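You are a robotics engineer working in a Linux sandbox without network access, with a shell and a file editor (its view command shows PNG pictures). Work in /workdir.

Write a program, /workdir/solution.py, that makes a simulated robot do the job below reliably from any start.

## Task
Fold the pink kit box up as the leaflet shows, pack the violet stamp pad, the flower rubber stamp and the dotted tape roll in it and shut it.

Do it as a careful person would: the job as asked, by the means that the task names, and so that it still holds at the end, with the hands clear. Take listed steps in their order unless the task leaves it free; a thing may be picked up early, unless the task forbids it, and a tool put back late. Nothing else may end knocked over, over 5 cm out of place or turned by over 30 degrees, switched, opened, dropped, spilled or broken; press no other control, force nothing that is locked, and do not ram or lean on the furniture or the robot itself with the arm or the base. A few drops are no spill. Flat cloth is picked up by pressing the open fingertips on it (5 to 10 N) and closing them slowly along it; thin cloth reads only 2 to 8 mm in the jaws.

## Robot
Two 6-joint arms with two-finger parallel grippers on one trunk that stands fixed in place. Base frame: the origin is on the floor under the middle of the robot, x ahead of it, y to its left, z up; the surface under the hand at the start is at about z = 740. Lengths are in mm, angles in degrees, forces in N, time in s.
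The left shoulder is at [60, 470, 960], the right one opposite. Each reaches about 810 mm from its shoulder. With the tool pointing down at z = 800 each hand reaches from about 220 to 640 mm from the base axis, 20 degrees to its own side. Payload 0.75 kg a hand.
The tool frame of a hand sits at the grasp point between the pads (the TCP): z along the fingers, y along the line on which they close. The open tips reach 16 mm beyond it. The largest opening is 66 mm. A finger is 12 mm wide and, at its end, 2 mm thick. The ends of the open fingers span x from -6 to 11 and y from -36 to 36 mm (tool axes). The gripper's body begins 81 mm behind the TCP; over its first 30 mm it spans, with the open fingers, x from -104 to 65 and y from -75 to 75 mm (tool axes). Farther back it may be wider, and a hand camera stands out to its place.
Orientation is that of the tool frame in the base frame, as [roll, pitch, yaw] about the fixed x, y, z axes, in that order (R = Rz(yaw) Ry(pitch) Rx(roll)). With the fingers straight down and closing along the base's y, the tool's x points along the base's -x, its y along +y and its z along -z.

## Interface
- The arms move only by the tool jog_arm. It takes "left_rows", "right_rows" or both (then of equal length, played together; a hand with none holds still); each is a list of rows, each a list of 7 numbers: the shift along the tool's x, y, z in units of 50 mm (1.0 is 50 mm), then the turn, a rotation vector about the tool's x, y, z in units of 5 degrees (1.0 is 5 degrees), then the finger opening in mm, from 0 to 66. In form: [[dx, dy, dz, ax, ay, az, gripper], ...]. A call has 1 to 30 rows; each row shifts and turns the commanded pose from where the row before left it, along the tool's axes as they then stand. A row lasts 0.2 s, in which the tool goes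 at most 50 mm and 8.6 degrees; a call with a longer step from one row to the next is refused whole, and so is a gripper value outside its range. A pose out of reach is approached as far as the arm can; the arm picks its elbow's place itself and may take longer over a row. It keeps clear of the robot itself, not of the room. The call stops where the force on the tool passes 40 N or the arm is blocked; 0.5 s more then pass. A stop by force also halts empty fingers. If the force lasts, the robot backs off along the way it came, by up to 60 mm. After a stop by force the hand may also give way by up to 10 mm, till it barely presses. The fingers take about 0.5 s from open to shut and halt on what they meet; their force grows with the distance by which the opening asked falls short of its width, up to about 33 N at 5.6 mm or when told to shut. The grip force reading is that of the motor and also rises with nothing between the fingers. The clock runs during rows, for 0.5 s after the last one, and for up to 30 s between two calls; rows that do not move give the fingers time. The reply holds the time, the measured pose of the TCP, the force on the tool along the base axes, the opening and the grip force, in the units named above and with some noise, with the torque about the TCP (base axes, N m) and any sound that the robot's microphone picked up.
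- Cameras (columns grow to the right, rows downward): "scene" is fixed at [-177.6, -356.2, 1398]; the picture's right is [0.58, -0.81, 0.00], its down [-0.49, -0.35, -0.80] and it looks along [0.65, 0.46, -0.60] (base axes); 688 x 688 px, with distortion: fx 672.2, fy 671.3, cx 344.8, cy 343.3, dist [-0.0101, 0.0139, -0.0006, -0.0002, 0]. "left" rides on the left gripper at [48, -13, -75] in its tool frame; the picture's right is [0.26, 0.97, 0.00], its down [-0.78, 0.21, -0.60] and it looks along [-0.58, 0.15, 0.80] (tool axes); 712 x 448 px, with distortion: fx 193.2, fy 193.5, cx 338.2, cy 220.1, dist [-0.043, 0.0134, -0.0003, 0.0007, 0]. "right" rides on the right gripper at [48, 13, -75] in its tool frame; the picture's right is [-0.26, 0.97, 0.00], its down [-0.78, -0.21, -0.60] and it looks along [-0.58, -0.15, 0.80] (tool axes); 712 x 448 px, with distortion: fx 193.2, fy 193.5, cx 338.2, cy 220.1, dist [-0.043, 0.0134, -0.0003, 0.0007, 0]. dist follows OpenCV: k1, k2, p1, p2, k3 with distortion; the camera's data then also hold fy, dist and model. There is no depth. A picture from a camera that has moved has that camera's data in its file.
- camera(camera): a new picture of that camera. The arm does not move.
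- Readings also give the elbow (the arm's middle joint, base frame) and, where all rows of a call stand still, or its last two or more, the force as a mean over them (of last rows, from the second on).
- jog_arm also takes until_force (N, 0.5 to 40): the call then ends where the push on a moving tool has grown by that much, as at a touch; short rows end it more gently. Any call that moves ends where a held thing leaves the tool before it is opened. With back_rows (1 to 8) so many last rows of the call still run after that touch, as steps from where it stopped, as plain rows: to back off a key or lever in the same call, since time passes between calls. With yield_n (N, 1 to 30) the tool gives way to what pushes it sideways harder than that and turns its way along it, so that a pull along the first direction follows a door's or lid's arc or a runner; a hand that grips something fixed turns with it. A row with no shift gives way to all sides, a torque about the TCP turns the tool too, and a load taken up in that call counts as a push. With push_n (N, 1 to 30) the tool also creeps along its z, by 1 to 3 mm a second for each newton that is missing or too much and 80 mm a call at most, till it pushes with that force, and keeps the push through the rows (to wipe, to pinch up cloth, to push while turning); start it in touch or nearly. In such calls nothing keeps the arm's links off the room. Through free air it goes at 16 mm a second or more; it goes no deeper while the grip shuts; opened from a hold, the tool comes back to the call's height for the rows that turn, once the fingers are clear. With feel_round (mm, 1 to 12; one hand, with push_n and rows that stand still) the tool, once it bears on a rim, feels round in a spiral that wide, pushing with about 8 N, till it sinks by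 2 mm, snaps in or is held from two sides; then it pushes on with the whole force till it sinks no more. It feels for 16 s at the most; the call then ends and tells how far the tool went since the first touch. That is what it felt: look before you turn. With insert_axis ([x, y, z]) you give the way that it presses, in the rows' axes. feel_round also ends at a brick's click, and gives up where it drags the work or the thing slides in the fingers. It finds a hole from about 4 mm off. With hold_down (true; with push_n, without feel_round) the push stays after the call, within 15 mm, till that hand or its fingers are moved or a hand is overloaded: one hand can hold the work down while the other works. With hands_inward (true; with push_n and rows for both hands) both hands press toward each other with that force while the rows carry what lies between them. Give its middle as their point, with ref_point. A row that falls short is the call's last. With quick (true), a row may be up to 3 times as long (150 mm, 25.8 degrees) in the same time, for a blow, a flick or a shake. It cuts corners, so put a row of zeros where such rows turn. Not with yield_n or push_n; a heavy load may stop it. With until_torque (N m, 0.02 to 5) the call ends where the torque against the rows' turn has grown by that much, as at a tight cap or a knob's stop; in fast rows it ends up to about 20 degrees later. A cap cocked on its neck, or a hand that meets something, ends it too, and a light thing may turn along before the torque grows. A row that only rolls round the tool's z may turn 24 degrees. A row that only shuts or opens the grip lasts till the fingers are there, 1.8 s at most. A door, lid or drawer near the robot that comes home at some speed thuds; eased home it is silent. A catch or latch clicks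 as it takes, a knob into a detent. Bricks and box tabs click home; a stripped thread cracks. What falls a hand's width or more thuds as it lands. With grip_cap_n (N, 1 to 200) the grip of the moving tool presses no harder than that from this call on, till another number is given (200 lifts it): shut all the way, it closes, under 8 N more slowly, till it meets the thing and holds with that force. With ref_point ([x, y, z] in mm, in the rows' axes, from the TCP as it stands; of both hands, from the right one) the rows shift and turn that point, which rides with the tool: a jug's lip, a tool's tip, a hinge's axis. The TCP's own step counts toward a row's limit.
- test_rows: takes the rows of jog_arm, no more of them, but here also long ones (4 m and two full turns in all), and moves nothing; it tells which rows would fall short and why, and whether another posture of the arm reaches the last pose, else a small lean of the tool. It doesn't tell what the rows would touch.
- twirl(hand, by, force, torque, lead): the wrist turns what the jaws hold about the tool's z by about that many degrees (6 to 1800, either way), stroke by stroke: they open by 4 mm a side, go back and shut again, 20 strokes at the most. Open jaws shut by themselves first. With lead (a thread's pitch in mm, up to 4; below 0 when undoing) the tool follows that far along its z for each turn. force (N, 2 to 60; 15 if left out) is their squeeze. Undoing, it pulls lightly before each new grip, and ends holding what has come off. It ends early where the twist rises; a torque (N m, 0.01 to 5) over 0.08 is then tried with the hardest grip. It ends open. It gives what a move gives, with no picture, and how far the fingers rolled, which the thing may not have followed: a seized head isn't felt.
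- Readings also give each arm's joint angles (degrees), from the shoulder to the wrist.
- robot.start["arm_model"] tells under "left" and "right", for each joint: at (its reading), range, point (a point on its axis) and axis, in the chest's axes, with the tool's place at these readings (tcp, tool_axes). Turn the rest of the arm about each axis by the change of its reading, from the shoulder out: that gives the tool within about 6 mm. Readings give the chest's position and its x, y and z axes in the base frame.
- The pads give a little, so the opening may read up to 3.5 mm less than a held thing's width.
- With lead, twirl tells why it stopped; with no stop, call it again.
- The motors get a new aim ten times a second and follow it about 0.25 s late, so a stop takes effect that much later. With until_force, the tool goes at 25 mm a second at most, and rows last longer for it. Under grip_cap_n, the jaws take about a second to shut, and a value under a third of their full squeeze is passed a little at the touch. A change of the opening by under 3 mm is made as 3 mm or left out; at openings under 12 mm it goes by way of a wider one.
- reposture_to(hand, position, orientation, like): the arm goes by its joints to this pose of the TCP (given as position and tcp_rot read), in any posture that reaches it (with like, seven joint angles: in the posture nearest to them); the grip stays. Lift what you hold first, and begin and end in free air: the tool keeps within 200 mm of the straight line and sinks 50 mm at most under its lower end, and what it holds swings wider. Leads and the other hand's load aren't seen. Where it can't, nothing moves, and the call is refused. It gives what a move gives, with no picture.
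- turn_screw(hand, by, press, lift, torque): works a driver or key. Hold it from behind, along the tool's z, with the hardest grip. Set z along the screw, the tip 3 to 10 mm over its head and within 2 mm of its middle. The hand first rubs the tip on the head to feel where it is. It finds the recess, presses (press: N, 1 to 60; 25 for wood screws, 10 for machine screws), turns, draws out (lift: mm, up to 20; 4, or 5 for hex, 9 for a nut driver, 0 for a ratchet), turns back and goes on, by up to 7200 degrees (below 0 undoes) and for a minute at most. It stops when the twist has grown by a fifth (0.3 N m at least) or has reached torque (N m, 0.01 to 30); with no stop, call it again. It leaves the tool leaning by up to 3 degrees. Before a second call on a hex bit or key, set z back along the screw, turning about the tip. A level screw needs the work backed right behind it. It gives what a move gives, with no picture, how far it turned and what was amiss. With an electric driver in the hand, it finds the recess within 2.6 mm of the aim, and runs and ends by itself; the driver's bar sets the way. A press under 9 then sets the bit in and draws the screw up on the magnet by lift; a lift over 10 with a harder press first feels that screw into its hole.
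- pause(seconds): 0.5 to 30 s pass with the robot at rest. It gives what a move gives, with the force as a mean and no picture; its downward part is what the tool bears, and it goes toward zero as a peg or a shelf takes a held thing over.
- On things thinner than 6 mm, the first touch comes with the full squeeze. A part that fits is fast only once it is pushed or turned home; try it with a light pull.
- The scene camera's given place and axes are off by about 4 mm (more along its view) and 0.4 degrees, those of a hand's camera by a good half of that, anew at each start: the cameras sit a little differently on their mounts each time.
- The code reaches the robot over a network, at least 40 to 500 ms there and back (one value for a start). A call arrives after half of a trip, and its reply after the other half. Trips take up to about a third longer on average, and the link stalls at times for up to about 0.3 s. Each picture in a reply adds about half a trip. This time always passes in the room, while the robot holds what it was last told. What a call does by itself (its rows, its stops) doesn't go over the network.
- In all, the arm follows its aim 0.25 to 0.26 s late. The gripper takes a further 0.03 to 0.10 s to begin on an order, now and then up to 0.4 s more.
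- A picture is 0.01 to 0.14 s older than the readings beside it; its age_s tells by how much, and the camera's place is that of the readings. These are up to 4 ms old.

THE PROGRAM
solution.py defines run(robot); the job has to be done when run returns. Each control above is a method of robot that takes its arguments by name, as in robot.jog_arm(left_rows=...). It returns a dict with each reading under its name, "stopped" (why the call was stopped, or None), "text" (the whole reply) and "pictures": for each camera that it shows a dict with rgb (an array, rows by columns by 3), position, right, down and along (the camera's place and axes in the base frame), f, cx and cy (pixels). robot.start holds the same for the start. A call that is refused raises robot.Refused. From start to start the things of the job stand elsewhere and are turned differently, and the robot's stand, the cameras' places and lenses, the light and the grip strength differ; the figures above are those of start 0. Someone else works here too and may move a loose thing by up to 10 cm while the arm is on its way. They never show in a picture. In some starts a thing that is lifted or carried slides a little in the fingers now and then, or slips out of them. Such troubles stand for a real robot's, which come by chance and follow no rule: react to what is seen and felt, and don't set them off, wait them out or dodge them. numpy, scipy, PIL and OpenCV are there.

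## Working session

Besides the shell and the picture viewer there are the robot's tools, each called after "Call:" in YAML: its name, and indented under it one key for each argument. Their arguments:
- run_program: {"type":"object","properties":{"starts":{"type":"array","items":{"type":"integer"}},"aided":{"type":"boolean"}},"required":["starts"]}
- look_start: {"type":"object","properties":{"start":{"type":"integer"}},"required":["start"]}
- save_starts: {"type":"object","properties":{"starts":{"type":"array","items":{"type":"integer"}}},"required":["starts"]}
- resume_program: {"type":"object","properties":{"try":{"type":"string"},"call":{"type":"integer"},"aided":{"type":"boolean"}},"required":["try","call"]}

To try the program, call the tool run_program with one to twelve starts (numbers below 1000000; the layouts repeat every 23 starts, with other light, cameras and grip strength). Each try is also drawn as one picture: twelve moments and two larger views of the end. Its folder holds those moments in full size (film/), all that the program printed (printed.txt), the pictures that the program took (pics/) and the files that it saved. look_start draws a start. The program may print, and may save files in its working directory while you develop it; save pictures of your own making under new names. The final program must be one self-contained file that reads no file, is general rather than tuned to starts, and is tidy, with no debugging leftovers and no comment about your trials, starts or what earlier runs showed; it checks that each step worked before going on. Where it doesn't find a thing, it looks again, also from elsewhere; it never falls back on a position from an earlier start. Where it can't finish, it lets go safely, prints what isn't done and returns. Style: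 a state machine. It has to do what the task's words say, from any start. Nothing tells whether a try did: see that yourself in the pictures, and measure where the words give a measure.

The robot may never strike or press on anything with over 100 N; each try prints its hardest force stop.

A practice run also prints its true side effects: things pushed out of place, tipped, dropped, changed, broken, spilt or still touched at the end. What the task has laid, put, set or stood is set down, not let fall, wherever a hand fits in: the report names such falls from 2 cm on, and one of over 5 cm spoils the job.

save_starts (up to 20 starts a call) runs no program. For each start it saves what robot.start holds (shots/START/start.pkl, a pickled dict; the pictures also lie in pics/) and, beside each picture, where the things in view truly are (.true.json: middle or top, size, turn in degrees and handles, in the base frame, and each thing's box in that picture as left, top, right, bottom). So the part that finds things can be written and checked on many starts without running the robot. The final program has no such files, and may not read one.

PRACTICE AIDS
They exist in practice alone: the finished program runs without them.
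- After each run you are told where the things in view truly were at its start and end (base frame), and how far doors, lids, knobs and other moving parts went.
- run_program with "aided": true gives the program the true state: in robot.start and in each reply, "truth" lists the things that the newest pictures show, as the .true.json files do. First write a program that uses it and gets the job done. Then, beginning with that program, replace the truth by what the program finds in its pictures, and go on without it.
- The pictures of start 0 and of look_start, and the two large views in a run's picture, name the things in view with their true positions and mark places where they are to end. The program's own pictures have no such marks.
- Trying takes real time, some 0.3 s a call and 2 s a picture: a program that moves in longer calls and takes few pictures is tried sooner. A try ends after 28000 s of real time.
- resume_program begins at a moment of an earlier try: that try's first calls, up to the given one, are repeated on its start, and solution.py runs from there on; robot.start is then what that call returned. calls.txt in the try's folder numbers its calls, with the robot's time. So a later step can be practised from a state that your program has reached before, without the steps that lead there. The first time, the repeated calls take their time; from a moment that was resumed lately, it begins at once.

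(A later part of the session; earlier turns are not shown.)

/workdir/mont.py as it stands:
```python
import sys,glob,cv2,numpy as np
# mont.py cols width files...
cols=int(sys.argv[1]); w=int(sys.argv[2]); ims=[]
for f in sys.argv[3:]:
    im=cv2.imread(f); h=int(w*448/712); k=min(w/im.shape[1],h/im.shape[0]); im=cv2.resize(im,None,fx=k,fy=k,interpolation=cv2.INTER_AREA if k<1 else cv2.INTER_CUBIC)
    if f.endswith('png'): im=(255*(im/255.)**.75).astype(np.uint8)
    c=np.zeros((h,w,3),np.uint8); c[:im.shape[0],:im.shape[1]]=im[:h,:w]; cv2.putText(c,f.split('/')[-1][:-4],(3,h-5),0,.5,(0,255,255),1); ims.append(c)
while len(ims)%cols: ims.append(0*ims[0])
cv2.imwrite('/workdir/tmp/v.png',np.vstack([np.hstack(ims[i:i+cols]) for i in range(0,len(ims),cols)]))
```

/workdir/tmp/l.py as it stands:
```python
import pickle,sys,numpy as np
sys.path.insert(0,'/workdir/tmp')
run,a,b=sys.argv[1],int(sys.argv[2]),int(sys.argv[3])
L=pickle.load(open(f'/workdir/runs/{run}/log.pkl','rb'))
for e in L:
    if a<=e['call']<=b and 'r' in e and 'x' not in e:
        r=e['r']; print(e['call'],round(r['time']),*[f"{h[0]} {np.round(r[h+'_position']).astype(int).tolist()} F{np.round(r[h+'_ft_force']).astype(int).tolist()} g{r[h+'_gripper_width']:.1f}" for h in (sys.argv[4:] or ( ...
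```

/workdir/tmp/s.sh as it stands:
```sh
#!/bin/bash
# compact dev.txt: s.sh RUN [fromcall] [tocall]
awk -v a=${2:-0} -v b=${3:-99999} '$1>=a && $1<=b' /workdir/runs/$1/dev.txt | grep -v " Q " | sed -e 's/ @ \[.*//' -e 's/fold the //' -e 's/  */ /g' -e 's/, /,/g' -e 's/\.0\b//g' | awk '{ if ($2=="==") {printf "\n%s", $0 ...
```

View /workdir/runs/053_start7/film.png

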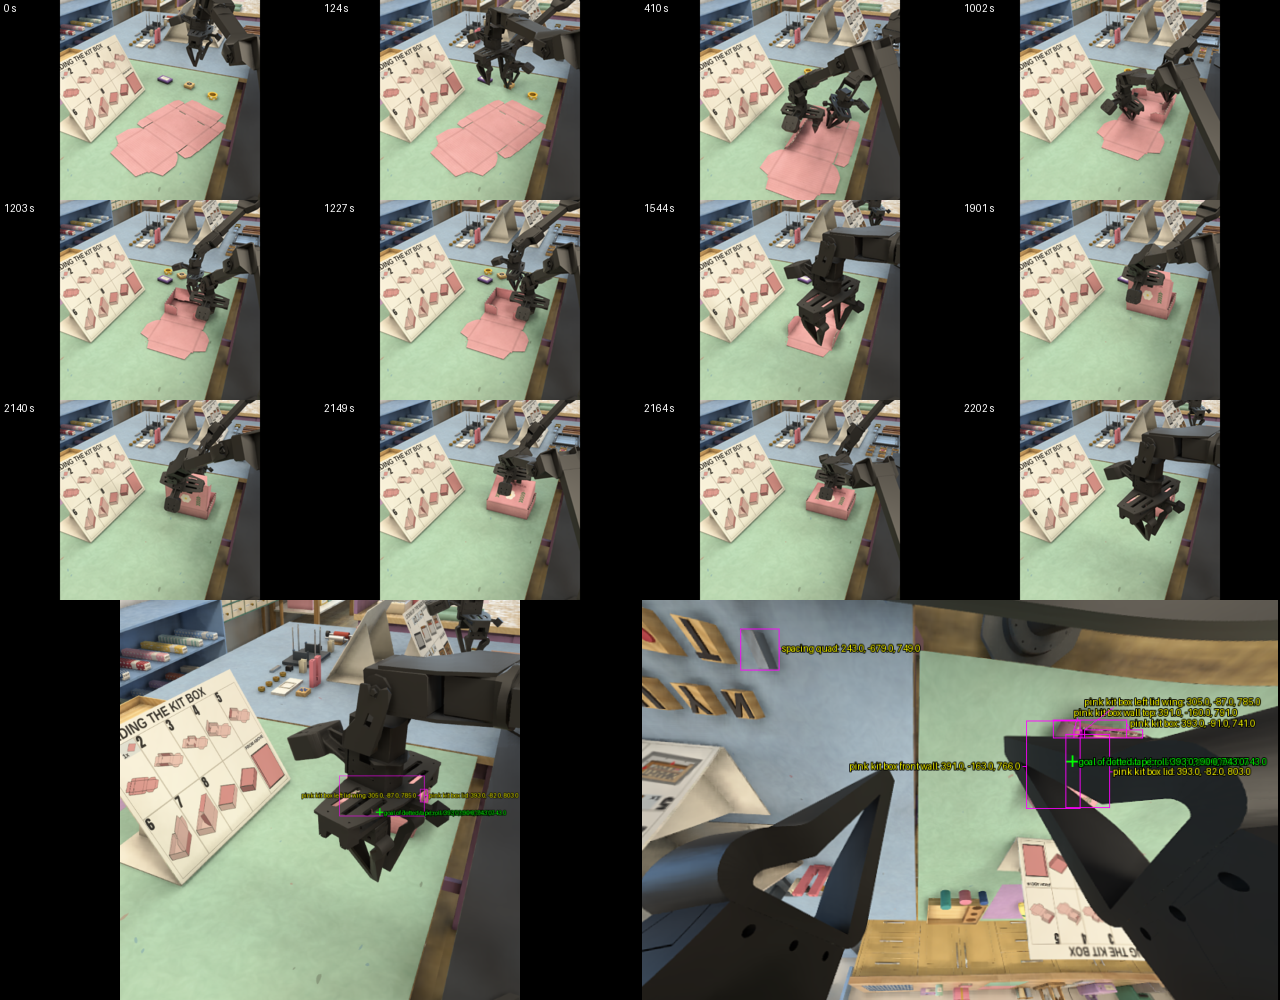

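```bash
cd /workdir && for s in 7 0 2; do echo "#### $s"; W=600 tmp/s.sh 053_start$s | tail -n +2; done
```

```text
#### 7
0 == survey 0 | [385,54,-24] (388,61,-24)
39 == place the blank 94 |43 item? tape roll 0.39 [ 302. -188. 0.] 18 ([315,-192,749],-94,0) |59 moved rubber stamp right [ 508. -328.] |75 moved tape roll right [ 588. -348.] | [398,107,-5] (397,112,-5) | [392,110,-3] (391,114,-3)
130 == right side 271 | [392,110,-3] rs -0/0 |149 pry | [391,111,-3] rs 6/6.1 |165 pry | [383,113,-2] rs 12/11.9 |188 sweep 139 | [380,113,-1] rs 78/77.3
190 == left side 436 | [381,114,-1] ls -1/0 |209 pry | [384,115,-1] ls 12/13.9 |235 sweep 134 | [385,117,-1] ls 83/81.2
237 == right back ear 576 | [386,116,-1] rbe 0/0 rs 77/77.1 | [387,116,-1] rbe 85/87.3 rs 78/77.5
265 == left back ear 674 | [388,116,-1] lbe -1/-1 ls 81/81.2 | [386,116,0] lbe 89/88 ls 82/81.4
294 == right front ear 772 | [380,110,-1] rfe 1/0 rs 78/77.5 | [394,-52,-3] (392,-52,-3) | [389,-51,-4] rfe 74/76.7 rs 80/77.7
350 == left front ear 930 | [389,-51,-4] lfe -2/-0.9 ls 82/81.2 | [389,-52,-3] lfe 87/87.9 ls 85/81.7
379 == front 1030 | [389,-53,-3] wt -3/-0.1 |397 pry | [390,-48,-3] wt 4/7.3 |416 pry | [392,-38,-3] wt 8/12 | [385,-63,-1] (389,-64,-1) |464 STOP stopped in row 6 (right hand): the held thing left the tool; the comma |465 STOP stopped in row 1 (right hand): the held thing left the tool; the comma |486 heard: click,click | [382,-70,-2] (389,-68,-2)
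502 == left wing 1254 | [388,-68,-2] lw 0/0.1 |523 pry | [390,-70,-2] lw 15/15.3 |549 sweep 148 | [391,-69,-2] lw 90/89.2
551 == right wing 1412 | [390,-69,-2] rw 0/0.2 |556 fit left 0.67 |570 pry | [394,-70,-1] rw 14/12.5 |596 sweep 146 | [394,-71,-1] rw 80/78.8 |620 sweep 165 | [394,-73,-1] rw 104/102.9
622 == flap 1644 | [393,-74,-1] f 1/0.1 |642 pry | [394,-82,-1] f 20/15.2 |669 sweep 130 | [395,-85,-1] f 77/76.5
671 == raise the back wall 1788 | [394,-83,-1] bw -0/-0 l -1/0 | [395,-80,-1] bw 14/15.1 | [395,-84,-1] bw 41/43.4 l 3/0.5
718 == pack the items 1933 | [383,-88,-2] (389,-87,-2) |738 moved stamp pad right [383. -86.] | [383,-88,-2] (389,-87,-2) |742 item? rubber stamp 0.99 [ 184. -102. 66.] 19 ([515,-332,749],-135,0) |758 moved rubber stamp right [330. -83.] | [383,-88,-2] (389,-87,-2) |779 moved tape roll right [438. -88.] | [383,-88,-2] (389,-87,-2) |784 item? tape roll 0.37 [442. -88. 0.] 18 ([446,-87,752],22,0)
784 == shut the lid 2104 | [383,-87,-1] l 1/0.5 bw 41/43.4 |829 TROUBLE shut the lid: the lid is blocked
837 == shut the lid 2192 | [387,-92,-1] l 85/83 bw 85/86.6
#### 0
0 == survey 0 | [389,164,3] (388,156,3)
39 == place the blank 81 |56 moved stamp pad right [ 520. -316.] |72 moved rubber stamp right [ 624. -336.] | [390,116,-1] (391,111,-2)
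101 == right side 188 | [389,117,-1] rs -0/0 |120 pry | [379,118,0] rs 16/13.7 |144 sweep 139 | [378,119,0] rs 79/78.8
146 == left side 318 | [379,120,0] ls -0/0 |165 pry | [384,122,0] ls 11/12.3 |191 sweep 134 | [384,124,0] ls 83/80.5
193 == right back ear 447 | [386,122,0] rbe -0/0 rs 79/78.6 | [386,120,-1] rbe 91/87.7 rs 80/79
221 == left back ear 539 | [387,121,-1] lbe -1/-1.3 ls 81/80.4 | [387,121,0] lbe 89/87.6 ls 82/80.7
249 == right front ear 629 | [381,109,-1] rfe 0/-0 rs 78/79 | [392,-55,-4] (393,-62,-5) | [389,-54,-3] rfe 73/76.6 rs 82/79.3
303 == left front ear 769 | [389,-54,-3] lfe -2/-1.2 ls 82/80.4 | [387,-50,-3] lfe 86/87.6 ls 84/80.9
333 == front 864 | [387,-51,-3] wt -2/-0 |353 pry | [388,-47,-3] wt 12/4.3 |405 heard: click,click | [388,-49,-2] (396,-55,-4)
421 == left wing 1004 | [395,-46,-2] lw 0/0.1 |427 fit left 0.56 | [386,-82,-2] (386,-88,-4) |469 pry | [390,-82,-3] lw 14/16.4 |493 sweep 148 | [390,-82,-3] lw 89/87.5
495 == right wing 1190 | [390,-82,-3] rw 1/0.1 |515 pry | [389,-81,-2] rw 16/13.6 |541 sweep 146 | [388,-81,-1] rw 79/77.9 |565 sweep 166 | [389,-80,-1] rw 105/103.4
567 == flap 1412 | [389,-83,-1] f 1/0.1 |584 pry | [388,-79,-1] f 2/0.1 |606 pry | [387,-81,-1] f 22/17.5 |633 sweep 130 | [388,-82,-1] f 79/78.4
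635 == raise the back wall 1576 | [386,-79,-1] bw 0/-0 l -1/0 |658 fit left 0.67 | [391,-77,-1] bw 15/14.8 | [390,-78,-1] bw 44/44.3 l -0/0.6
681 == pack the items 1709 | [378,-85,-2] (382,-90,-3) |685 item? rubber stamp 0.99 [188. -95. 163.] 19 ([623,-335,749],-1,0) |701 moved stamp pad right [379. -82.] | [378,-85,-2] (382,-90,-3) |705 item? rubber stamp 0.86 [ 206. -294. -92.] 42 ([623,-335,749],-1,0) |705 item? tape roll 0.37 [ 526. -197. 0.] 18 ([525,-204,749],72,0) |725 moved rubber stamp right [325. -80.] | [378,-85,-2] (382,-90,-3) |747 moved tape roll right [434. -84.] | [378,-85,-2] (382,-90,-3) |752 item? tape roll 0.4 [437. -86. 0.] 18 ([438,-91,752],132,0)
752 == shut the lid 1877 | [374,-85,-1] l -2/0.5 bw 41/44.3 |758 fit right 0.38 |758 TROUBLE shut the lid: the box is not as it was
762 == shut the lid 1897 | [374,-86,-1] l -1/0.5 bw 40/44.3 |767 fit right 0.28 |767 TROUBLE shut the lid: the box is not as it was
771 == shut the lid 1916 |773 fit right 0.69 | [374,-86,-1] l -0/0.5 bw 41/44.3 |776 fit right 0.49 |776 TROUBLE shut the lid: the box is not as it was
780 == shut the lid 1934 | [375,-86,-1] l 5/0.5 bw 36/44.3 |785 fit right 0.47 |785 TROUBLE shut the lid: the box is not as it was
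789 == shut the lid 1952 | [374,-86,-1] l 6/0.5 bw 35/44.3 |794 fit right 0.53 |804 TROUBLE shut the lid: a fingertip found nothing to press on
#### 2
0 == survey 0 | [451,14,-17] (452,19,-18)
40 == place the blank 98 |57 moved stamp pad right [ 516. -324.] |72 moved rubber stamp right [ 580. -244.] |88 moved tape roll right [ 580. -376.] | [395,108,-1] (396,112,-2)
117 == right side 253 | [397,108,-1] rs -1/0 |133 pry | [396,108,-1] rs 7/9.1 |151 pry | [389,108,0] rs 15/16.8 |176 sweep 139 | [390,109,0] rs 80/79.9
178 == left side 421 | [390,110,0] ls -1/0 |198 pry | [394,109,0] ls 9/14.4 |222 sweep 134 | [394,106,0] ls 83/81.8
224 == right back ear 556 | [395,106,0] rbe 0/-0.3 rs 80/79.7 | [395,103,-1] rbe 87/88.3 rs 80/80.1
252 == left back ear 653 | [395,104,-1] lbe -1/-0.8 ls 83/81.8 | [396,104,-1] lbe 87/87.9 ls 83/82.1
280 == right front ear 748 | [396,105,-1] rfe -1/-0.3 rs 81/80.1 | [389,-59,-3] (391,-56,-4) | [390,-55,-4] rfe 75/76.3 rs 84/80.3
335 == left front ear 897 | [390,-55,-4] lfe -2/-0.8 ls 83/81.8 | [390,-55,-4] lfe 88/87.4 ls 85/82.3
362 == front 994 | [389,-55,-4] wt -2/-0 |382 pry | [391,-48,-4] wt 11/7.9 |405 STOP stopped in row 6 (right hand): the held thing left the tool; the comma |424 heard: click,click | [390,-50,-3] (391,-48,-4)
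440 == left wing 1137 | [396,-45,-3] lw 2/0.2 |446 fit left 0.57 | [380,-81,-2] (382,-83,-3) |485 pry | [386,-84,-3] lw 43/14.7 |509 sweep 148 | [385,-87,-3] lw 17/14.7 |529 pry | [388,-89,-5] lw 41/27.4 |555 sweep 148 | [384,-91,-6] lw 95/93.6
557 == right wing 1474 | [385,-91,-6] rw 0/0.2 |562 fit left 0.62 | [383,-85,-3] (385,-86,-4) |587 fit left 0.63 |601 pry | [387,-84,-2] rw 11/10.3 |626 sweep 146 | [388,-84,-2] rw 79/78.4 |649 sweep 166 | [388,-84,-2] rw 104/102.8
651 == flap 1745 | [388,-86,-1] f 2/0.1 |670 pry | [388,-98,-2] f 19/16.8 |695 sweep 130 | [387,-98,-2] f 81/81.5
697 == raise the back wall 1882 | [384,-97,-2] bw 1/-0 l -2/0 | [384,-92,-2] bw 17/15.9 | [384,-99,-2] bw 41/43.5 l 5/0.5
743 == pack the items 2024 | [384,-98,-2] (384,-99,-3) |747 item? rubber stamp 1 [ 189. -109. 159.] 19 ([580,-243,749],135,0) |763 moved stamp pad right [384. -96.] | [384,-98,-2] (384,-99,-3) |767 item? rubber stamp 0.99 [ 192. -109. 155.] 19 ([580,-243,749],135,0) |787 moved rubber stamp right [331. -93.] | [384,-98,-2] (384,-99,-3) |808 moved tape roll right [439. -98.] | [384,-98,-2] (384,-99,-3) |812 item? tape roll 0.4 [443. -98. 0.] 18 ([442,-99,752],-99,0)
812 == shut the lid 2190 | [382,-100,-2] l 3/0.5 bw 41/43.5 |820 fit right 0.67 |858 TROUBLE shut the lid: the lid is blocked
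867 == shut the lid 2286 | [388,-108,-1] l 28/46.6 bw 63/49.1 |872 fit right 0.16 |872 TROUBLE shut the lid: the box is not as it was
876 == shut the lid 2309 | [387,-108,-1] l 29/46.6 bw 63/49.1 |881 fit right 0.16 |881 TROUBLE shut the lid: the box is not as it was
885 == shut the lid 2332 | [386,-108,-1] l 29/46.6 bw 62/49.1 |890 fit right 0.16 |890 TROUBLE shut the lid: the box is not as it was
894 == shut the lid 2355 | [385,-109,-1] l 29/46.6 bw 62/49.1 |899 fit right 0.12 |899 TROUBLE shut the lid: the box is not as it was
```

```bash
cd /workdir && for s in 1 3 6; do echo "#### $s"; W=500 tmp/s.sh 053_start$s | tail -n +2; done; for s in 7 0 2 1 3 6; do echo "#### $s"; grep " Q " runs/053_start$s/dev.txt | sed 's/, /,/g' | cut -c1-150| head -40; done
```

```text
#### 1
0 == survey 0 | [400,61,0] (416,83,1)
40 == place the blank 92 |57 moved stamp pad right [ 520. -316.] | [384,105,1] (390,117,2)
85 == right side 171 | [384,104,1] rs 0/0 |104 pry | [382,104,2] rs 11/13.5 |129 sweep 139 | [381,105,2] rs 78/77.2
131 == left side 304 | [381,105,2] ls 0/0 |136 fit left 0.57 |151 pry | [383,105,2] ls 11/14.3 |165 fit left 0.65 |176 sweep 134 | [385,105,1] ls 82/80.1
178 == right back ear 433 | [385,104,1] rbe -0/0 rs 78/77 | [384,104,1] rbe 87/88.3 rs 78/77.4
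205 == left back ear 524 | [384,104,1] lbe 2/-0.9 ls 81/80 | [382,102,2] lbe 86/87.9 ls 81/80.3
233 == right front ear 614 | [384,112,2] rfe 0/0 rs 77/77.3 | [389,-72,-1] (394,-63,-1) | [392,-66,-1] rfe 75/76 rs 81/77.6
291 == left front ear 762 | [392,-66,-1] lfe -2/-0.9 ls 82/80 | [391,-63,-1] lfe 86/87.7 ls 83/80.5
318 == front 855 | [390,-65,0] wt -3/-0 |337 pry | [390,-59,0] wt 10/7.6 |360 STOP stopped in row 6 (right hand): the held thing left the tool; the comma |378 heard: click,click | [390,-62,0] (393,-55,0)
394 == left wing 986 | [391,-60,0] lw 1/0.1 |400 fit left 0.65 |414 pry | [396,-62,0] lw 17/15.7 |440 sweep 148 | [395,-63,-1] lw 92/90.9
442 == right wing 1131 | [394,-63,-1] rw 1/0.1 |447 fit left 0.65 |461 pry | [396,-62,0] rw 17/15.5 |488 sweep 146 | [396,-62,0] rw 79/78.1 |510 sweep 166 | [396,-65,0] rw 105/103.5
512 == flap 1353 | [395,-66,0] f 2/0.1 |531 pry | [396,-73,0] f 17/15.6 |559 sweep 130 | [394,-79,0] f 79/78.5
561 == raise the back wall 1487 | [392,-79,0] bw 0/-0 l -1/0 | [392,-79,0] bw 18/17.4 | [391,-78,-1] bw 44/44.8 l 2/0.6
607 == pack the items 1621 | [391,-80,-1] (391,-74,-1) |611 item? stamp pad 0.11 [ 524. -306. 87.] 17 ([530,-316,748],0,0) |611 item? rubber stamp 0.99 [237. -97. 155.] 19 ([592,-123,749],-104,0) |626 moved stamp pad right [392. -77.] | [391,-80,0] (391,-74,-1) |630 item? rubber stamp 1 [ 237. -100. 155.] 19 ([592,-123,749],-104,0) |646 moved rubber stamp right [338. -77.] | [391,-80,0] (391,-74,-1) |651 item? rubber stamp 0.99 [ 236. -100. 58.] 19 ([342,-74,752],-1,0) | [391,-80,0] (391,-74,-1)
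685 == pack the items 1785 | [391,-80,-1] (391,-74,-1) |688 item? rubber stamp 0.99 [ 239. -100. 141.] 19 ([342,-74,752],-1,0) | [391,-80,0] (391,-74,-1) |694 item? rubber stamp 0.99 [ 240. -100. 58.] 19 ([342,-74,752],-1,0) | [391,-80,0] (391,-74,-1) |700 item? rubber stamp 0.99 [239. -99. 58.] 19 ([342,-74,752],-1,0) | [391,-80,0] (391,-74,-1) |706 item? rubber stamp 0.98 [238. -97. 147.] 19 ([342,-74,752],-1,0) | [391,-79,0] (391,-74,-1) |712 item? rubber stamp 1 [239. -99. 58.] 19 ([342,-74,
734 == pack the items 1875 | [391,-79,0] (391,-74,-1) |737 item? rubber stamp 0.99 [236. -97. 58.] 19 ([342,-74,752],-1,0) | [391,-80,-1] (391,-74,-1) |743 item? rubber stamp 0.99 [236. -97. 74.] 19 ([342,-74,752],-1,0) | [390,-80,0] (391,-74,-1) |749 item? rubber stamp 0.99 [235. -98. 151.] 19 ([342,-74,752],-1,0) | [391,-79,0] (391,-74,-1) |755 item? rubber stamp 0.99 [238. -97. 58.] 19 ([342,-74,752],-1,0) | [391,-80,0] (391,-74,-1) |761 item? rubber stamp 0.99 [236. -98. 151.] 19 ([342,-74,7
783 == pack the items 1966 | [391,-79,-1] (391,-74,-1) |786 item? rubber stamp 1 [236. -97. 149.] 19 ([342,-74,752],-1,0) | [391,-79,0] (391,-74,-1) |792 item? rubber stamp 1 [ 239. -100. 58.] 19 ([342,-74,752],-1,0) | [390,-79,0] (391,-74,-1) |798 item? rubber stamp 0.99 [239. -98. 148.] 19 ([342,-74,752],-1,0) | [390,-79,0] (391,-74,-1) |804 item? rubber stamp 0.99 [237. -97. 157.] 19 ([342,-74,752],-1,0) | [390,-79,0] (391,-74,-1) |810 item? rubber stamp 0.99 [236. -97. 58.] 19 ([342,-74,752]
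832 == pack the items 2057 | [391,-79,0] (391,-74,-1) |835 item? rubber stamp 1 [236. -98. 147.] 19 ([342,-74,752],-1,0) | [390,-79,0] (391,-74,-1) |841 item? rubber stamp 0.99 [236. -97. 148.] 19 ([342,-74,752],-1,0) | [391,-79,0] (391,-74,-1) |847 item? rubber stamp 0.99 [236. -98. 145.] 19 ([342,-74,752],-1,0) | [391,-79,0] (391,-74,-1) |853 item? rubber stamp 1 [238. -99. 147.] 19 ([342,-74,752],-1,0) | [391,-79,0] (391,-74,-1) |859 item? rubber stamp 1 [ 239. -100. 58.] 19 ([342,-74,752],-1
#### 3
0 == survey 0 |28 fit right 0.68 | [390,201,-1] (392,198,-2)
39 == place the blank 87 |54 moved stamp pad right [ 548. -272.] |70 moved rubber stamp right [ 536. -172.] |86 moved tape roll right [ 632. -292.] |100 fit right 0.61 | [389,111,-1] (390,110,-2)
115 == right side 240 | [388,111,-1] rs -0/0 |133 pry | [379,111,-1] rs 14/14.2 |156 sweep 139 | [378,109,0] rs 78/77.2
158 == left side 372 | [378,110,0] ls 1/0 |163 fit left 0.64 |176 pry | [380,110,-1] ls 11/13.9 |201 sweep 134 | [380,109,-1] ls 82/79.6
203 == right back ear 503 | [381,108,-1] rbe -0/0 rs 78/77 | [381,109,-1] rbe 89/87.9 rs 78/77.4
231 == left back ear 597 | [381,109,-1] lbe 4/0 ls 81/79.5 | [380,109,-1] lbe 87/87.5 ls 81/79.8
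259 == right front ear 690 | [381,109,-1] rfe 0/0 rs 78/77.4 | [388,-71,-5] (389,-71,-6) | [387,-68,0] (389,-69,-1) | [385,-64,-1] rfe 74/76.1 rs 81/77.6
339 == left front ear 879 | [385,-64,-1] lfe -1/-0.1 ls 81/79.5 | [384,-62,-1] lfe 86/87.7 ls 83/80
367 == front 975 | [383,-63,-1] wt -2/-0 |387 pry | [384,-55,-1] wt 12/9.5 |408 STOP stopped in row 6 (right hand): the held thing left the tool; the comma |412 STOP stopped in row 6 (right hand): the held thing left the tool; the comma |479 fit right 0.25 |481 fit right 0.44 |483 fit right 0.45 |485 fit right 0.59 |487 fit right 0.61 |489 fit right 0.21 |491 fit right 0.67 |493 fit right 0.47 |495 fit right 0.44 |497 fit right 0.59 |499 fit right 0.58 |501 fit right 0.23 |503 fit right 0.67 |50
504 == front 1190 |506 fit right 0.55 | [389,-87,0] (388,-63,-1) |510 fit left 0.09 |510 TROUBLE front: the box is not as it was
513 == front 1217 |515 fit right 0.66 | [387,-88,0] (388,-63,-1) |519 fit left 0.08 |519 TROUBLE front: the box is not as it was
522 == front 1243 |524 fit right 0.65 | [387,-88,0] (388,-63,-1) |528 fit left 0.11 |528 TROUBLE front: the box is not as it was
531 == front 1269 |533 fit right 0.66 | [386,-88,0] (388,-63,-1) |537 fit left 0.09 |537 TROUBLE front: the box is not as it was
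#### 6
0 == survey 0 | [431,60,23] (419,54,22)
40 == place the blank 100 |42 item? stamp pad 0.22 [ 347. -351. 169.] 17 ([342,-351,748],-14,0) |42 item? tape roll 0.38 [ 424. -193. 0.] 18 ([421,-194,749],96,0) |57 moved stamp pad right [ 544. -292.] |63 item? tape roll 0.39 [ 424. -192. 0.] 18 ([421,-194,749],96,0) |73 moved tape roll right [ 580. -372.] | [386,101,5] (383,102,5) | [387,105,1] (384,108,1)
128 == right side 266 | [387,106,1] rs -0/0 |146 pry | [386,107,2] rs 1/1.4 |165 pry | [381,107,3] rs 10/11.7 |190 sweep 139 | [381,106,3] rs 79/76.1
192 == left side 434 | [381,106,3] ls 0/0 |210 pry | [385,106,3] ls 12/13.1 |234 sweep 134 | [386,105,2] ls 81/79.2
236 == right back ear 567 | [386,105,2] rbe -1/0 rs 77/75.9 | [386,105,2] rbe 90/88 rs 78/76.3
264 == left back ear 664 | [386,105,2] lbe 1/0 ls 80/79.2 | [383,101,3] lbe 83/88 ls 80/79.4
293 == right front ear 759 | [383,102,3] rfe 0/0 rs 76/76.3 | [392,-56,-1] (390,-54,-2) | [395,-54,-1] rfe 78/76.5 rs 77/76.5
349 == left front ear 913 | [394,-54,-1] lfe -1/0 ls 80/79.2 | [393,-55,-1] lfe 88/87.7 ls 83/79.6
377 == front 1009 | [395,-55,-1] wt -1/-0 |397 pry | [397,-46,0] wt 12/4 |468 fit right 0.65 | [405,-81,-1] (395,-49,-1) |471 fit left 0.17 |471 TROUBLE front: the box is not as it was
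476 == front 1190 |478 fit right 0.67 | [407,-84,-1] (395,-49,-1) |481 fit left 0.2 |481 TROUBLE front: the box is not as it was
486 == front 1217 |488 fit right 0.63 | [407,-84,-1] (395,-49,-1) |491 fit left 0.25 |491 TROUBLE front: the box is not as it was
496 == front 1244 |498 fit right 0.66 | [407,-84,-1] (395,-49,-1) |501 fit left 0.12 |501 TROUBLE front: the box is not as it was
506 == front 1272 |508 fit right 0.13 |510 fit right 0.6 | [406,-85,-1] (395,-49,-1) |513 fit left 0.24 |513 TROUBLE front: the box is not as it was
#### 7
452  Q roll_front fw=0 lfe=88 ls=82 rfe=76 rs=78 wt=12 [389,-64] l:F[2,-2,3]m[2,1,-1]
454  Q roll_front fw=0 lfe=88 ls=89 rfe=76 rs=78 wt=12 [386,-68] l:F[-7,10,2]m[-2,-1,-1]
456  Q roll_front fw=0 lfe=88 ls=90 rfe=76 rs=78 wt=12 [386,-68] l:F[3,-8,17]m[-2,-1,-3]
461  Q roll_front fw=0 iw=0 lfe=88 ls=90 rfe=76 wt=12 [386,-68] r:F[2,2,3]m[-1,-1,0]
467  Q roll_front fw=89 iw=37 lfe=90 ls=90 rfe=90 rs=90 wt=97 [390,-62] l:F[3,-7,18]m[1,2,-4] r:F[4,3,4]m[2,1,-1]
468  Q roll_front fw=89 iw=37 lfe=90 ls=90 rfe=90 rs=90 wt=97 [390,-62] l:F[3,-7,18]m[1,2,-4] r:F[4,3,4]m[2,1,-1]
469  Q roll_front fw=89 iw=37 lfe=90 ls=90 rfe=90 rs=90 wt=97 [390,-62] r:F[4,3,4]m[2,1,-1]
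471  Q lock_front fw=89 iw=62 lfe=90 ls=90 rfe=90 rs=90 wt=97 [389,-62] r:F[5,6,1]m[2,1,5]
473  Q lock_front fw=90 iw=108 lfe=90 ls=90 rfe=90 rs=88 wt=72 [389,-63] r:F[6,6,-6]m[0,1,1]
475  Q lock_front fw=90 iw=108 lfe=90 ls=90 rfe=90 rs=88 wt=73 [388,-63] r:F[-5,-4,16]m[0,1,4]
477  Q lock_front fw=90 iw=103 lfe=90 ls=90 rfe=90 rs=88 wt=76 [388,-63] r:F[-1,0,-2]m[3,2,5]
479  Q lock_front fw=90 iw=102 lfe=90 ls=90 rfe=90 rs=89 wt=77 [388,-63] r:F[0,0,-6]m[-1,-1,0]
481  Q lock_front fw=90 iw=101 lfe=90 ls=90 rfe=90 rs=89 wt=78 [388,-63] r:F[1,2,4]m[0,-1,0]
488  Q lock_front fw=90 iw=99 lfe=90 ls=89 rfe=90 rs=89 wt=80 [388,-63] r:F[0,-1,-5]m[0,-1,1]
490  Q lock_front fw=90 iw=99 lfe=90 ls=89 rfe=90 rs=89 wt=80 [388,-63] r:F[0,-1,-5]m[0,0,0]
494  Q lock_front fw=90 iw=99 lfe=90 ls=89 rfe=90 wt=80 [389,-68] l:F[1,-1,-5]m[0,-1,1]
496  Q lock_front fw=90 iw=99 lfe=90 ls=89 rfe=90 wt=80 [389,-68] l:F[2,0,-5]m[1,-2,3]
498  Q lock_front fw=90 iw=99 lfe=90 ls=89 rfe=90 rs=89 wt=80 [389,-68] l:F[0,1,-6]m[0,1,0]
803  Q push_lid bw=59 f=70 lw=89 l=1 rw=103 [389,-87] l:F[-1,1,-5]m[-1,0,1]
805  Q push_lid bw=76 f=70 lw=89 l=4 rw=103 [389,-87] l:F[-8,8,2]m[-3,0,0]
807  Q push_lid bw=90 f=70 lw=89 l=10 rw=103 [389,-87] l:F[-8,10,0]m[-2,2,-3]
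809  Q push_lid bw=90 f=70 lw=89 l=30 rw=103 [389,-87] l:F[-8,11,1]m[-1,3,-3]
811  Q push_lid bw=90 f=70 lw=89 l=51 rw=103 [389,-87] l:F[-9,13,3]m[-1,2,-4]
813  Q push_lid bw=90 f=70 lw=89 l=55 rw=103 [389,-87] l:F[-10,14,2]m[0,4,-7]
815  Q tuck bw=90 f=70 lw=89 l=55 rw=103 [389,-87] r:F[0,-1,-5]m[0,1,0]
817  Q tuck bw=90 f=70 lw=89 l=55 rw=103 [388,-89] r:F[5,3,-7]m[-1,2,0]
819  Q push_lid bw=90 f=70 lw=89 l=65 rw=103 [388,-89] l:F[-9,14,1]m[-1,3,-6]
821  Q tuck bw=88 f=95 lw=89 l=69 rw=103 [389,-83] r:F[-6,-7,4]m[3,-1,0]
823  Q tuck bw=87 f=93 lw=89 l=82 rw=103 [389,-82] r:F[2,1,3]m[0,3,-1] l:F[-8,13,4]m[0,3,-6]
825  Q tuck bw=87 f=93 lw=89 l=82 rw=103 [389,-82] r:F[7,3,-6]m[0,3,0]
827  Q push_lid bw=87 f=92 lw=89 l=84 rw=103 [390,-85] l:F[-10,16,7]m[1,2,0]
829  Q push_lid bw=87 f=93 lw=89 l=84 rw=103 [393,-91] l:F[-9,15,14]m[5,-4,14]
#### 0
362  Q roll_front fw=-0 lfe=87 ls=81 rfe=76 rs=79 wt=4 [393,-54] l:F[0,0,3]m[0,2,-1]
364  Q roll_front fw=-0 lfe=87 ls=89 rfe=76 rs=79 wt=4 [394,-57] l:F[-5,8,2]m[0,-1,0]
366  Q roll_front fw=0 lfe=87 ls=89 rfe=76 rs=79 wt=4 [393,-56] l:F[3,-8,16]m[-1,0,-2]
371  Q roll_front fw=0 iw=14 lfe=87 ls=89 rfe=76 wt=4 [393,-56] r:F[-4,-2,5]m[1,0,1]
375  Q roll_front fw=90 iw=37 lfe=90 ls=90 rfe=92 rs=90 wt=94 [396,-50] r:F[-3,-3,6]m[-1,1,0]
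377  Q lock_front fw=90 iw=61 lfe=90 ls=90 rfe=90 rs=90 wt=97 [396,-50] r:F[5,6,2]m[-1,1,3]
379  Q lock_front fw=90 iw=108 lfe=90 ls=89 rfe=90 rs=88 wt=72 [396,-51] r:F[7,10,-4]m[-2,1,-2]
381  Q lock_front fw=90 iw=108 lfe=90 ls=89 rfe=90 rs=88 wt=72 [396,-51] r:F[0,2,17]m[-2,1,2]
383  Q lock_front fw=90 iw=105 lfe=90 ls=89 rfe=90 rs=88 wt=74 [396,-51] r:F[-1,-3,0]m[2,3,5]
385  Q lock_front fw=90 iw=104 lfe=90 ls=89 rfe=90 rs=88 wt=75 [396,-51] r:F[0,0,-4]m[-1,-1,-3]
387  Q lock_front fw=90 iw=104 lfe=90 ls=89 rfe=90 rs=88 wt=75 [396,-52] r:F[0,1,2]m[0,-1,-4]
395  Q lock_front fw=90 iw=100 lfe=90 ls=89 rfe=90 rs=89 wt=80 [396,-52] r:F[-2,0,-3]m[0,-2,1]
397  Q lock_front fw=90 iw=100 lfe=90 ls=89 rfe=90 rs=89 wt=80 [396,-52] r:F[0,-1,-5]m[0,-3,-1]
399  Q lock_front fw=90 iw=100 lfe=90 ls=89 rfe=90 rs=89 wt=80 [396,-52] r:F[-10,-7,2]m[-3,-2,-1]
407  Q lock_front fw=90 iw=98 lfe=90 ls=89 rfe=90 rs=89 wt=81 [396,-52] r:F[2,3,-4]m[1,0,1]
409  Q lock_front fw=90 iw=98 lfe=90 ls=89 rfe=90 rs=89 wt=81 [396,-52] r:F[1,0,-5]m[1,0,0]
413  Q lock_front fw=90 iw=98 lfe=90 ls=89 rfe=90 wt=81 [396,-54] l:F[2,-3,-5]m[2,2,1]
415  Q lock_front fw=90 iw=98 lfe=90 ls=89 rfe=90 rs=89 wt=81 [396,-55] l:F[4,-6,-5]m[4,-2,5]
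417  Q lock_front fw=90 iw=98 lfe=90 ls=89 rfe=90 rs=89 wt=81 [396,-55] l:F[0,0,-6]m[3,1,1]
#### 2
391  Q roll_front fw=-0 iw=9 lfe=87 ls=82 rfe=76 rs=80 wt=8 [391,-50] l:F[-4,6,3]m[0,-2,1]
393  Q roll_front fw=0 iw=9 lfe=87 ls=89 rfe=76 rs=80 wt=8 [390,-49] l:F[-6,8,3]m[1,-1,1]
395  Q roll_front fw=-0 iw=9 lfe=87 ls=89 rfe=76 rs=80 wt=8 [390,-49] l:F[-2,2,22]m[1,-1,1]
400  Q roll_front fw=-0 iw=9 lfe=87 ls=89 rfe=76 rs=80 wt=8 [390,-49] r:F[-5,-2,5]m[2,-1,-1]
404  Q roll_front fw=90 iw=29 lfe=90 ls=90 rfe=91 rs=90 wt=98 [393,-44] r:F[-5,-5,6]m[0,1,1]
407  Q lock_front fw=90 iw=59 lfe=90 ls=90 rfe=90 rs=90 wt=98 [393,-44] l:F[6,-6,18]m[3,1,0] r:F[-8,-9,8]m[0,1,4]
408  Q lock_front fw=90 iw=59 lfe=90 ls=90 rfe=90 rs=90 wt=98 [393,-44] r:F[-8,-9,8]m[0,1,4]
410  Q lock_front fw=89 iw=88 lfe=90 ls=90 rfe=90 rs=89 wt=79 [392,-45] r:F[8,11,-7]m[-2,4,-1]
412  Q lock_front fw=90 iw=107 lfe=90 ls=89 rfe=90 rs=88 wt=73 [392,-45] r:F[-2,-3,16]m[-2,0,2]
414  Q lock_front fw=90 iw=102 lfe=90 ls=89 rfe=90 rs=89 wt=77 [392,-45] r:F[-4,-4,-3]m[2,4,6]
416  Q lock_front fw=90 iw=101 lfe=90 ls=89 rfe=90 rs=89 wt=78 [392,-45] r:F[-1,-1,-6]m[-1,0,0]
418  Q lock_front fw=90 iw=100 lfe=90 ls=89 rfe=90 rs=89 wt=79 [392,-45] r:F[0,2,2]m[-2,1,0]
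426  Q lock_front fw=90 iw=99 lfe=90 ls=89 rfe=90 rs=89 wt=80 [392,-45] r:F[-1,0,-4]m[1,0,1]
428  Q lock_front fw=90 iw=99 lfe=90 ls=89 rfe=90 rs=89 wt=80 [392,-45] r:F[0,-1,-5]m[0,0,0]
432  Q lock_front fw=90 iw=99 lfe=90 ls=89 rfe=90 rs=89 wt=80 [391,-48] l:F[0,2,-4]m[1,0,2]
434  Q lock_front fw=90 iw=99 lfe=90 ls=89 rfe=90 rs=89 wt=80 [391,-48] l:F[1,-2,-4]m[1,-2,3]
436  Q lock_front fw=90 iw=99 lfe=90 ls=89 rfe=90 rs=89 wt=80 [391,-48] l:F[0,1,-6]m[0,1,1]
832  Q push_lid bw=59 f=70 lw=90 l=1 rw=103 [384,-98] l:F[0,1,-6]m[-3,-2,0]
834  Q push_lid bw=76 f=70 lw=90 l=4 rw=103 [384,-98] l:F[-6,8,1]m[-3,-1,1]
836  Q push_lid bw=90 f=70 lw=90 l=10 rw=103 [384,-98] l:F[-8,10,0]m[-3,0,-2]
838  Q push_lid bw=90 f=70 lw=90 l=30 rw=103 [384,-98] l:F[-7,12,1]m[-1,2,-2]
840  Q push_lid bw=90 f=70 lw=90 l=51 rw=103 [384,-98] l:F[-8,12,1]m[-2,1,-3]
842  Q push_lid bw=90 f=70 lw=90 l=56 rw=103 [384,-98] l:F[-9,15,1]m[-1,4,-6]
844  Q tuck bw=90 f=70 lw=90 l=56 rw=103 [384,-99] r:F[-1,0,-4]m[1,-1,2]
846  Q tuck bw=90 f=70 lw=90 l=55 rw=103 [384,-100] r:F[5,4,-6]m[0,0,0]
848  Q push_lid bw=90 f=70 lw=90 l=66 rw=103 [384,-101] l:F[-6,11,2]m[-1,1,-6]
850  Q tuck bw=90 f=102 lw=90 l=66 rw=103 [384,-101] r:F[-7,-6,3]m[5,-4,-1]
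852  Q tuck bw=88 f=95 lw=90 l=81 rw=103 [384,-101] r:F[2,1,3]m[1,-1,1] l:F[-6,10,4]m[0,2,-6]
854  Q tuck bw=88 f=95 lw=90 l=81 rw=103 [384,-102] r:F[7,3,-5]m[-1,1,2]
856  Q push_lid bw=89 f=95 lw=90 l=81 rw=103 [385,-106] l:F[-9,16,7]m[2,-1,3]
858  Q push_lid bw=89 f=95 lw=90 l=81 rw=103 [388,-111] l:F[-7,12,14]m[4,-5,17]
#### 1
346  Q roll_front fw=-0 lfe=88 ls=80 rfe=76 rs=78 wt=8 [395,-56] l:F[-5,8,3]m[1,0,1]
348  Q roll_front fw=-0 lfe=88 ls=90 rfe=76 rs=77 wt=8 [390,-58] l:F[-7,10,5]m[-3,-2,1]
350  Q roll_front fw=-0 lfe=88 ls=90 rfe=76 rs=77 wt=8 [390,-58] l:F[2,-7,20]m[-3,-2,1]
355  Q roll_front fw=-0 iw=8 lfe=88 ls=90 rfe=76 wt=8 [390,-58] r:F[-6,-3,4]m[2,1,1]
359  Q roll_front fw=88 iw=46 lfe=90 ls=90 rfe=90 rs=89 wt=90 [393,-52] r:F[-6,-6,5]m[0,-1,-2]
362  Q lock_front fw=89 iw=64 lfe=90 ls=90 rfe=90 rs=90 wt=95 [393,-52] l:F[1,-2,20]m[0,0,1] r:F[-1,-1,9]m[0,0,4]
363  Q lock_front fw=89 iw=64 lfe=90 ls=90 rfe=90 rs=90 wt=95 [393,-52] r:F[-1,-1,9]m[0,0,4]
365  Q lock_front fw=90 iw=109 lfe=90 ls=90 rfe=90 rs=88 wt=72 [393,-52] r:F[9,10,-7]m[0,0,-1]
367  Q lock_front fw=90 iw=108 lfe=90 ls=90 rfe=90 rs=88 wt=72 [393,-53] r:F[3,3,15]m[0,0,2]
369  Q lock_front fw=90 iw=105 lfe=90 ls=90 rfe=90 rs=88 wt=74 [393,-53] r:F[-2,-3,-3]m[2,2,5]
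371  Q lock_front fw=90 iw=104 lfe=90 ls=90 rfe=90 rs=88 wt=74 [393,-53] r:F[0,0,-5]m[0,0,0]
373  Q lock_front fw=90 iw=104 lfe=90 ls=90 rfe=90 rs=88 wt=75 [393,-53] r:F[0,2,3]m[-1,0,1]
380  Q lock_front fw=90 iw=98 lfe=90 ls=90 rfe=90 rs=89 wt=81 [393,-53] r:F[1,0,-3]m[5,3,7]
382  Q lock_front fw=90 iw=98 lfe=90 ls=90 rfe=90 rs=89 wt=81 [393,-53] r:F[2,1,-5]m[1,1,1]
386  Q lock_front fw=90 iw=98 lfe=90 ls=90 rfe=90 rs=89 wt=81 [393,-55] l:F[0,-2,-6]m[0,0,1]
388  Q lock_front fw=90 iw=98 lfe=90 ls=90 rfe=90 rs=89 wt=81 [393,-55] l:F[2,-6,-5]m[1,-1,3]
390  Q lock_front fw=90 iw=98 lfe=90 ls=90 rfe=90 rs=89 wt=81 [393,-55] l:F[0,0,-5]m[-1,0,0]
#### 3
396  Q roll_front fw=-0 lfe=88 ls=80 rfe=76 rs=78 wt=10 [388,-59] l:F[-1,2,4]m[-1,2,-2]
398  Q roll_front fw=-0 lfe=88 ls=89 rfe=76 rs=78 wt=10 [388,-61] l:F[-5,9,3]m[0,-1,1]
400  Q roll_front fw=0 lfe=88 ls=90 rfe=76 rs=78 wt=10 [387,-60] l:F[2,-6,17]m[0,0,-2]
405  Q roll_front fw=0 iw=8 lfe=88 ls=90 rfe=76 wt=10 [387,-60] r:F[-4,-2,6]m[3,0,0]
410  Q roll_front fw=90 iw=33 lfe=90 ls=90 rfe=90 rs=90 wt=98 [390,-55] l:F[3,-4,17]m[1,2,-2] r:F[4,5,5]m[-2,1,-2]
411  Q roll_front fw=90 iw=33 lfe=90 ls=90 rfe=90 rs=90 wt=98 [390,-55] r:F[4,5,5]m[-2,1,-2]
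414  Q lock_front fw=90 iw=58 lfe=90 ls=90 rfe=90 rs=90 wt=98 [390,-55] l:F[-2,6,20]m[1,2,-3] r:F[2,0,10]m[1,1,6]
415  Q lock_front fw=90 iw=58 lfe=90 ls=90 rfe=90 rs=90 wt=98 [390,-55] r:F[2,0,10]m[1,1,6]
417  Q lock_front fw=89 iw=72 lfe=90 ls=90 rfe=90 rs=90 wt=90 [389,-57] r:F[8,10,-7]m[-2,5,0]
419  Q lock_front fw=89 iw=78 lfe=90 ls=90 rfe=90 rs=90 wt=86 [389,-57] r:F[1,4,16]m[-2,3,4]
421  Q lock_front fw=89 iw=89 lfe=90 ls=90 rfe=90 rs=89 wt=79 [389,-57] r:F[8,11,-7]m[-2,2,0]
423  Q lock_front fw=89 iw=92 lfe=90 ls=90 rfe=90 rs=89 wt=77 [389,-57] r:F[-2,-1,16]m[-2,2,4]
425  Q lock_front fw=90 iw=108 lfe=90 ls=90 rfe=90 rs=88 wt=72 [390,-56] r:F[8,9,-5]m[0,0,0]
427  Q lock_front fw=90 iw=108 lfe=90 ls=90 rfe=90 rs=88 wt=72 [390,-56] r:F[2,4,16]m[0,0,4]
429  Q lock_front fw=90 iw=108 lfe=90 ls=90 rfe=90 rs=88 wt=70 [390,-56] r:F[-3,-3,-4]m[2,2,6]
431  Q lock_front fw=90 iw=108 lfe=90 ls=90 rfe=90 rs=88 wt=70 [390,-56] r:F[0,1,-5]m[0,0,0]
433  Q lock_front fw=90 iw=108 lfe=90 ls=90 rfe=90 rs=88 wt=70 [390,-56] r:F[1,1,2]m[0,-1,1]
441  Q lock_front fw=90 iw=107 lfe=90 ls=89 rfe=90 rs=88 wt=70 [390,-56] r:F[0,0,-5]m[-3,3,1]
443  Q lock_front fw=90 iw=107 lfe=90 ls=89 rfe=90 rs=88 wt=70 [390,-56] r:F[0,0,-5]m[-2,3,0]
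445  Q lock_front fw=90 iw=107 lfe=90 ls=89 rfe=90 rs=88 wt=70 [390,-56] r:F[-10,-8,1]m[-1,0,1]
453  Q lock_front fw=90 iw=106 lfe=90 ls=89 rfe=90 rs=88 wt=70 [390,-56] r:F[0,0,-2]m[2,3,6]
455  Q lock_front fw=90 iw=106 lfe=90 ls=89 rfe=90 rs=88 wt=70 [390,-56] r:F[0,0,-6]m[0,1,-2]
457  Q lock_front fw=90 iw=106 lfe=90 ls=89 rfe=90 rs=88 wt=70 [390,-56] r:F[7,8,-3]m[0,2,0]
465  Q lock_front fw=90 iw=105 lfe=90 ls=89 rfe=90 rs=88 wt=70 [390,-56] r:F[-2,-4,-2]m[2,0,1]
467  Q lock_front fw=90 iw=105 lfe=90 ls=89 rfe=90 rs=88 wt=70 [390,-56] r:F[0,-1,-5]m[0,-1,-1]
471  Q lock_front fw=52 iw=60 lfe=88 ls=89 rfe=84 wt=53 [388,-61] l:F[0,0,-6]m[0,-1,-1]
473  Q lock_front fw=52 iw=59 lfe=88 ls=83 rfe=83 wt=53 [388,-63] l:F[0,-1,-5]m[0,-4,1]
475  Q lock_front fw=52 iw=59 lfe=88 ls=83 rfe=83 wt=53 [388,-63] l:F[1,-2,-5]m[-1,-1,0]
#### 6
406  Q roll_front fw=-0 lfe=88 ls=80 rfe=76 rs=76 wt=4 [392,-46] l:F[-1,1,3]m[0,2,-1]
408  Q roll_front fw=-0 lfe=88 ls=90 rfe=76 rs=76 wt=4 [392,-50] l:F[-6,9,4]m[0,-1,0]
410  Q roll_front fw=-0 lfe=88 ls=90 rfe=76 rs=76 wt=4 [392,-50] l:F[2,-6,16]m[1,0,-2]
415  Q roll_front fw=-0 iw=13 lfe=88 ls=90 rfe=76 wt=4 [392,-50] r:F[-5,-3,4]m[1,-1,0]
419  Q roll_front fw=88 iw=51 lfe=90 ls=90 rfe=89 rs=89 wt=86 [394,-43] r:F[-6,-5,6]m[-1,1,-2]
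421  Q lock_front fw=89 iw=63 lfe=90 ls=90 rfe=90 rs=90 wt=96 [394,-44] r:F[5,7,1]m[-1,2,3]
423  Q lock_front fw=90 iw=108 lfe=90 ls=90 rfe=90 rs=88 wt=72 [393,-45] r:F[9,10,-6]m[-2,2,-4]
425  Q lock_front fw=90 iw=108 lfe=90 ls=90 rfe=90 rs=88 wt=72 [393,-45] r:F[-2,1,15]m[-2,2,0]
427  Q lock_front fw=90 iw=108 lfe=90 ls=90 rfe=90 rs=88 wt=70 [393,-45] r:F[-2,-2,-3]m[-1,1,0]
429  Q lock_front fw=90 iw=108 lfe=90 ls=90 rfe=90 rs=88 wt=70 [393,-45] r:F[-1,0,-6]m[-2,-1,-4]
431  Q lock_front fw=90 iw=108 lfe=90 ls=90 rfe=90 rs=88 wt=70 [393,-45] r:F[2,3,2]m[-3,0,-4]
436  Q lock_front fw=51 iw=62 lfe=88 ls=90 rfe=82 rs=83 wt=49 [393,-45] r:F[0,0,-6]m[-1,-2,-1]
438  Q lock_front fw=51 iw=61 lfe=88 ls=90 rfe=82 rs=82 wt=49 [393,-45] r:F[-1,0,-5]m[0,-1,-2]
440  Q lock_front fw=51 iw=61 lfe=88 ls=90 rfe=82 rs=82 wt=49 [393,-45] r:F[-11,-7,2]m[0,-1,-1]
445  Q lock_front fw=46 iw=63 lfe=87 ls=90 rfe=83 rs=82 wt=51 [394,-46] r:F[1,2,-4]m[1,-2,-1]
447  Q lock_front fw=46 iw=62 lfe=87 ls=90 rfe=82 rs=80 wt=50 [394,-46] r:F[0,-1,-5]m[1,-2,-1]
449  Q lock_front fw=46 iw=62 lfe=87 ls=90 rfe=82 rs=80 wt=50 [394,-46] r:F[7,8,-3]m[2,-2,-1]
454  Q lock_front fw=44 iw=62 lfe=87 ls=90 rfe=82 rs=80 wt=50 [394,-46] r:F[-1,-1,-4]m[0,-1,0]
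456  Q lock_front fw=44 iw=62 lfe=87 ls=90 rfe=81 rs=80 wt=50 [394,-46] r:F[0,-1,-5]m[0,0,0]
460  Q lock_front fw=44 iw=62 lfe=87 ls=89 rfe=81 wt=50 [395,-48] l:F[0,0,-6]m[3,1,0]
462  Q lock_front fw=44 iw=62 lfe=87 ls=80 rfe=81 wt=50 [395,-49] l:F[-2,1,1]m[3,0,1]
464  Q lock_front fw=44 iw=62 lfe=87 ls=80 rfe=81 rs=79 wt=50 [395,-49] l:F[2,-1,-5]m[3,0,1]
```

```bash
cd /workdir && ls runs/053_start5/v022* runs/053_start2/v048* runs/053_start0/v075* runs/053_start4/v016* runs/053_start4/v015*; python3 tmp/l.py 053_start4 156 168 left; python3 mont.py 2 700 runs/053_start5/v0223.jpg runs/053_start2/v0487.jpg runs/053_start0/v0758.jpg runs/053_start2/v0820.jpg 2>&1 | tail -1; cat tmp/m.py
```

```text
runs/053_start0/v0752.jpg
runs/053_start0/v0755.jpg
runs/053_start0/v0758.jpg
runs/053_start2/v0488.jpg
runs/053_start4/v0152.jpg
runs/053_start4/v0163.jpg
runs/053_start5/v0223.jpg
156 376 l [272, 406, 1018] F[1, 0, 0] g64.2
157 376 l [272, 406, 1018] F[0, -1, 0] g64.2
158 378 l [272, 406, 1018] F[0, -1, 0] g64.2
159 378 l [272, 406, 1018] F[1, 0, 0] g64.2
160 380 l [272, 406, 1018] F[1, 0, 1] g64.2
161 384 l [260, 149, 852] F[-1, 5, 2] g64.2
162 386 l [258, 153, 793] F[1, -1, 3] g64.2
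164 388 l [257, 154, 777] F[1, -2, 4] g64.2
165 389 l [257, 154, 777] F[0, -1, 2] g64.2
166 390 l [257, 154, 777] F[2, -2, 3] g64.2
167 392 l [251, 152, 776] F[2, -2, 0] g64.2
168 393 l [246, 155, 802] F[1, 1, -5] g64.2
AttributeError: 'NoneType' object has no attribute 'shape'
# replays match+update on a logged picture
import pickle,sys,time,numpy as np,cv2
sys.path.insert(0,'/workdir/tmp')
from prog import *
def load(run,call):
    L=pickle.load(open(f'/workdir/runs/{run}/log.pkl','rb')); e=[e for e in L if 'x' in e and e['call']==call][0]
    pic=dict(e['lens'],rgb=cv2.imread(f'/workdir/runs/{run}/c{call:04d}.jpg')[...,::-1])
    tr=Tracker(); tr.x,tr.P=e['x'].copy(),e['P'].copy()
    return tr,View(e['hand'],pic,e['r'],e['gains']),e
if __name__=='__main__':
    t0,_,_=load('046_start4',713)
    for c in 744,757,709:
        _,v,e=load('046_start4',c); tr=Tracker(); tr.x,tr.P=t0.x.copy(),t0.P.copy(); t=time.time()
        tr.match(v,{'lid': (0, 90), 'back wall': (30, 90)}); a=tr.angles(); print(a['back wall'],a['lid'],tr.box()[:2,3],time.time()-t); print(tr.update(v),v.fit); a=tr.angles(); print(a['back wall'],a['lid'],tr.box()[:2,3])
```

```bash
cd /workdir && python3 mont.py 2 712 runs/053_start5/v0223.jpg runs/053_start2/v0488.jpg runs/053_start0/v0758.jpg runs/053_start2/v0820.jpg runs/053_start4/v0163.jpg runs/053_start1/c0651.jpg 2>&1 | tail -1
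```

```text
(no output)
```

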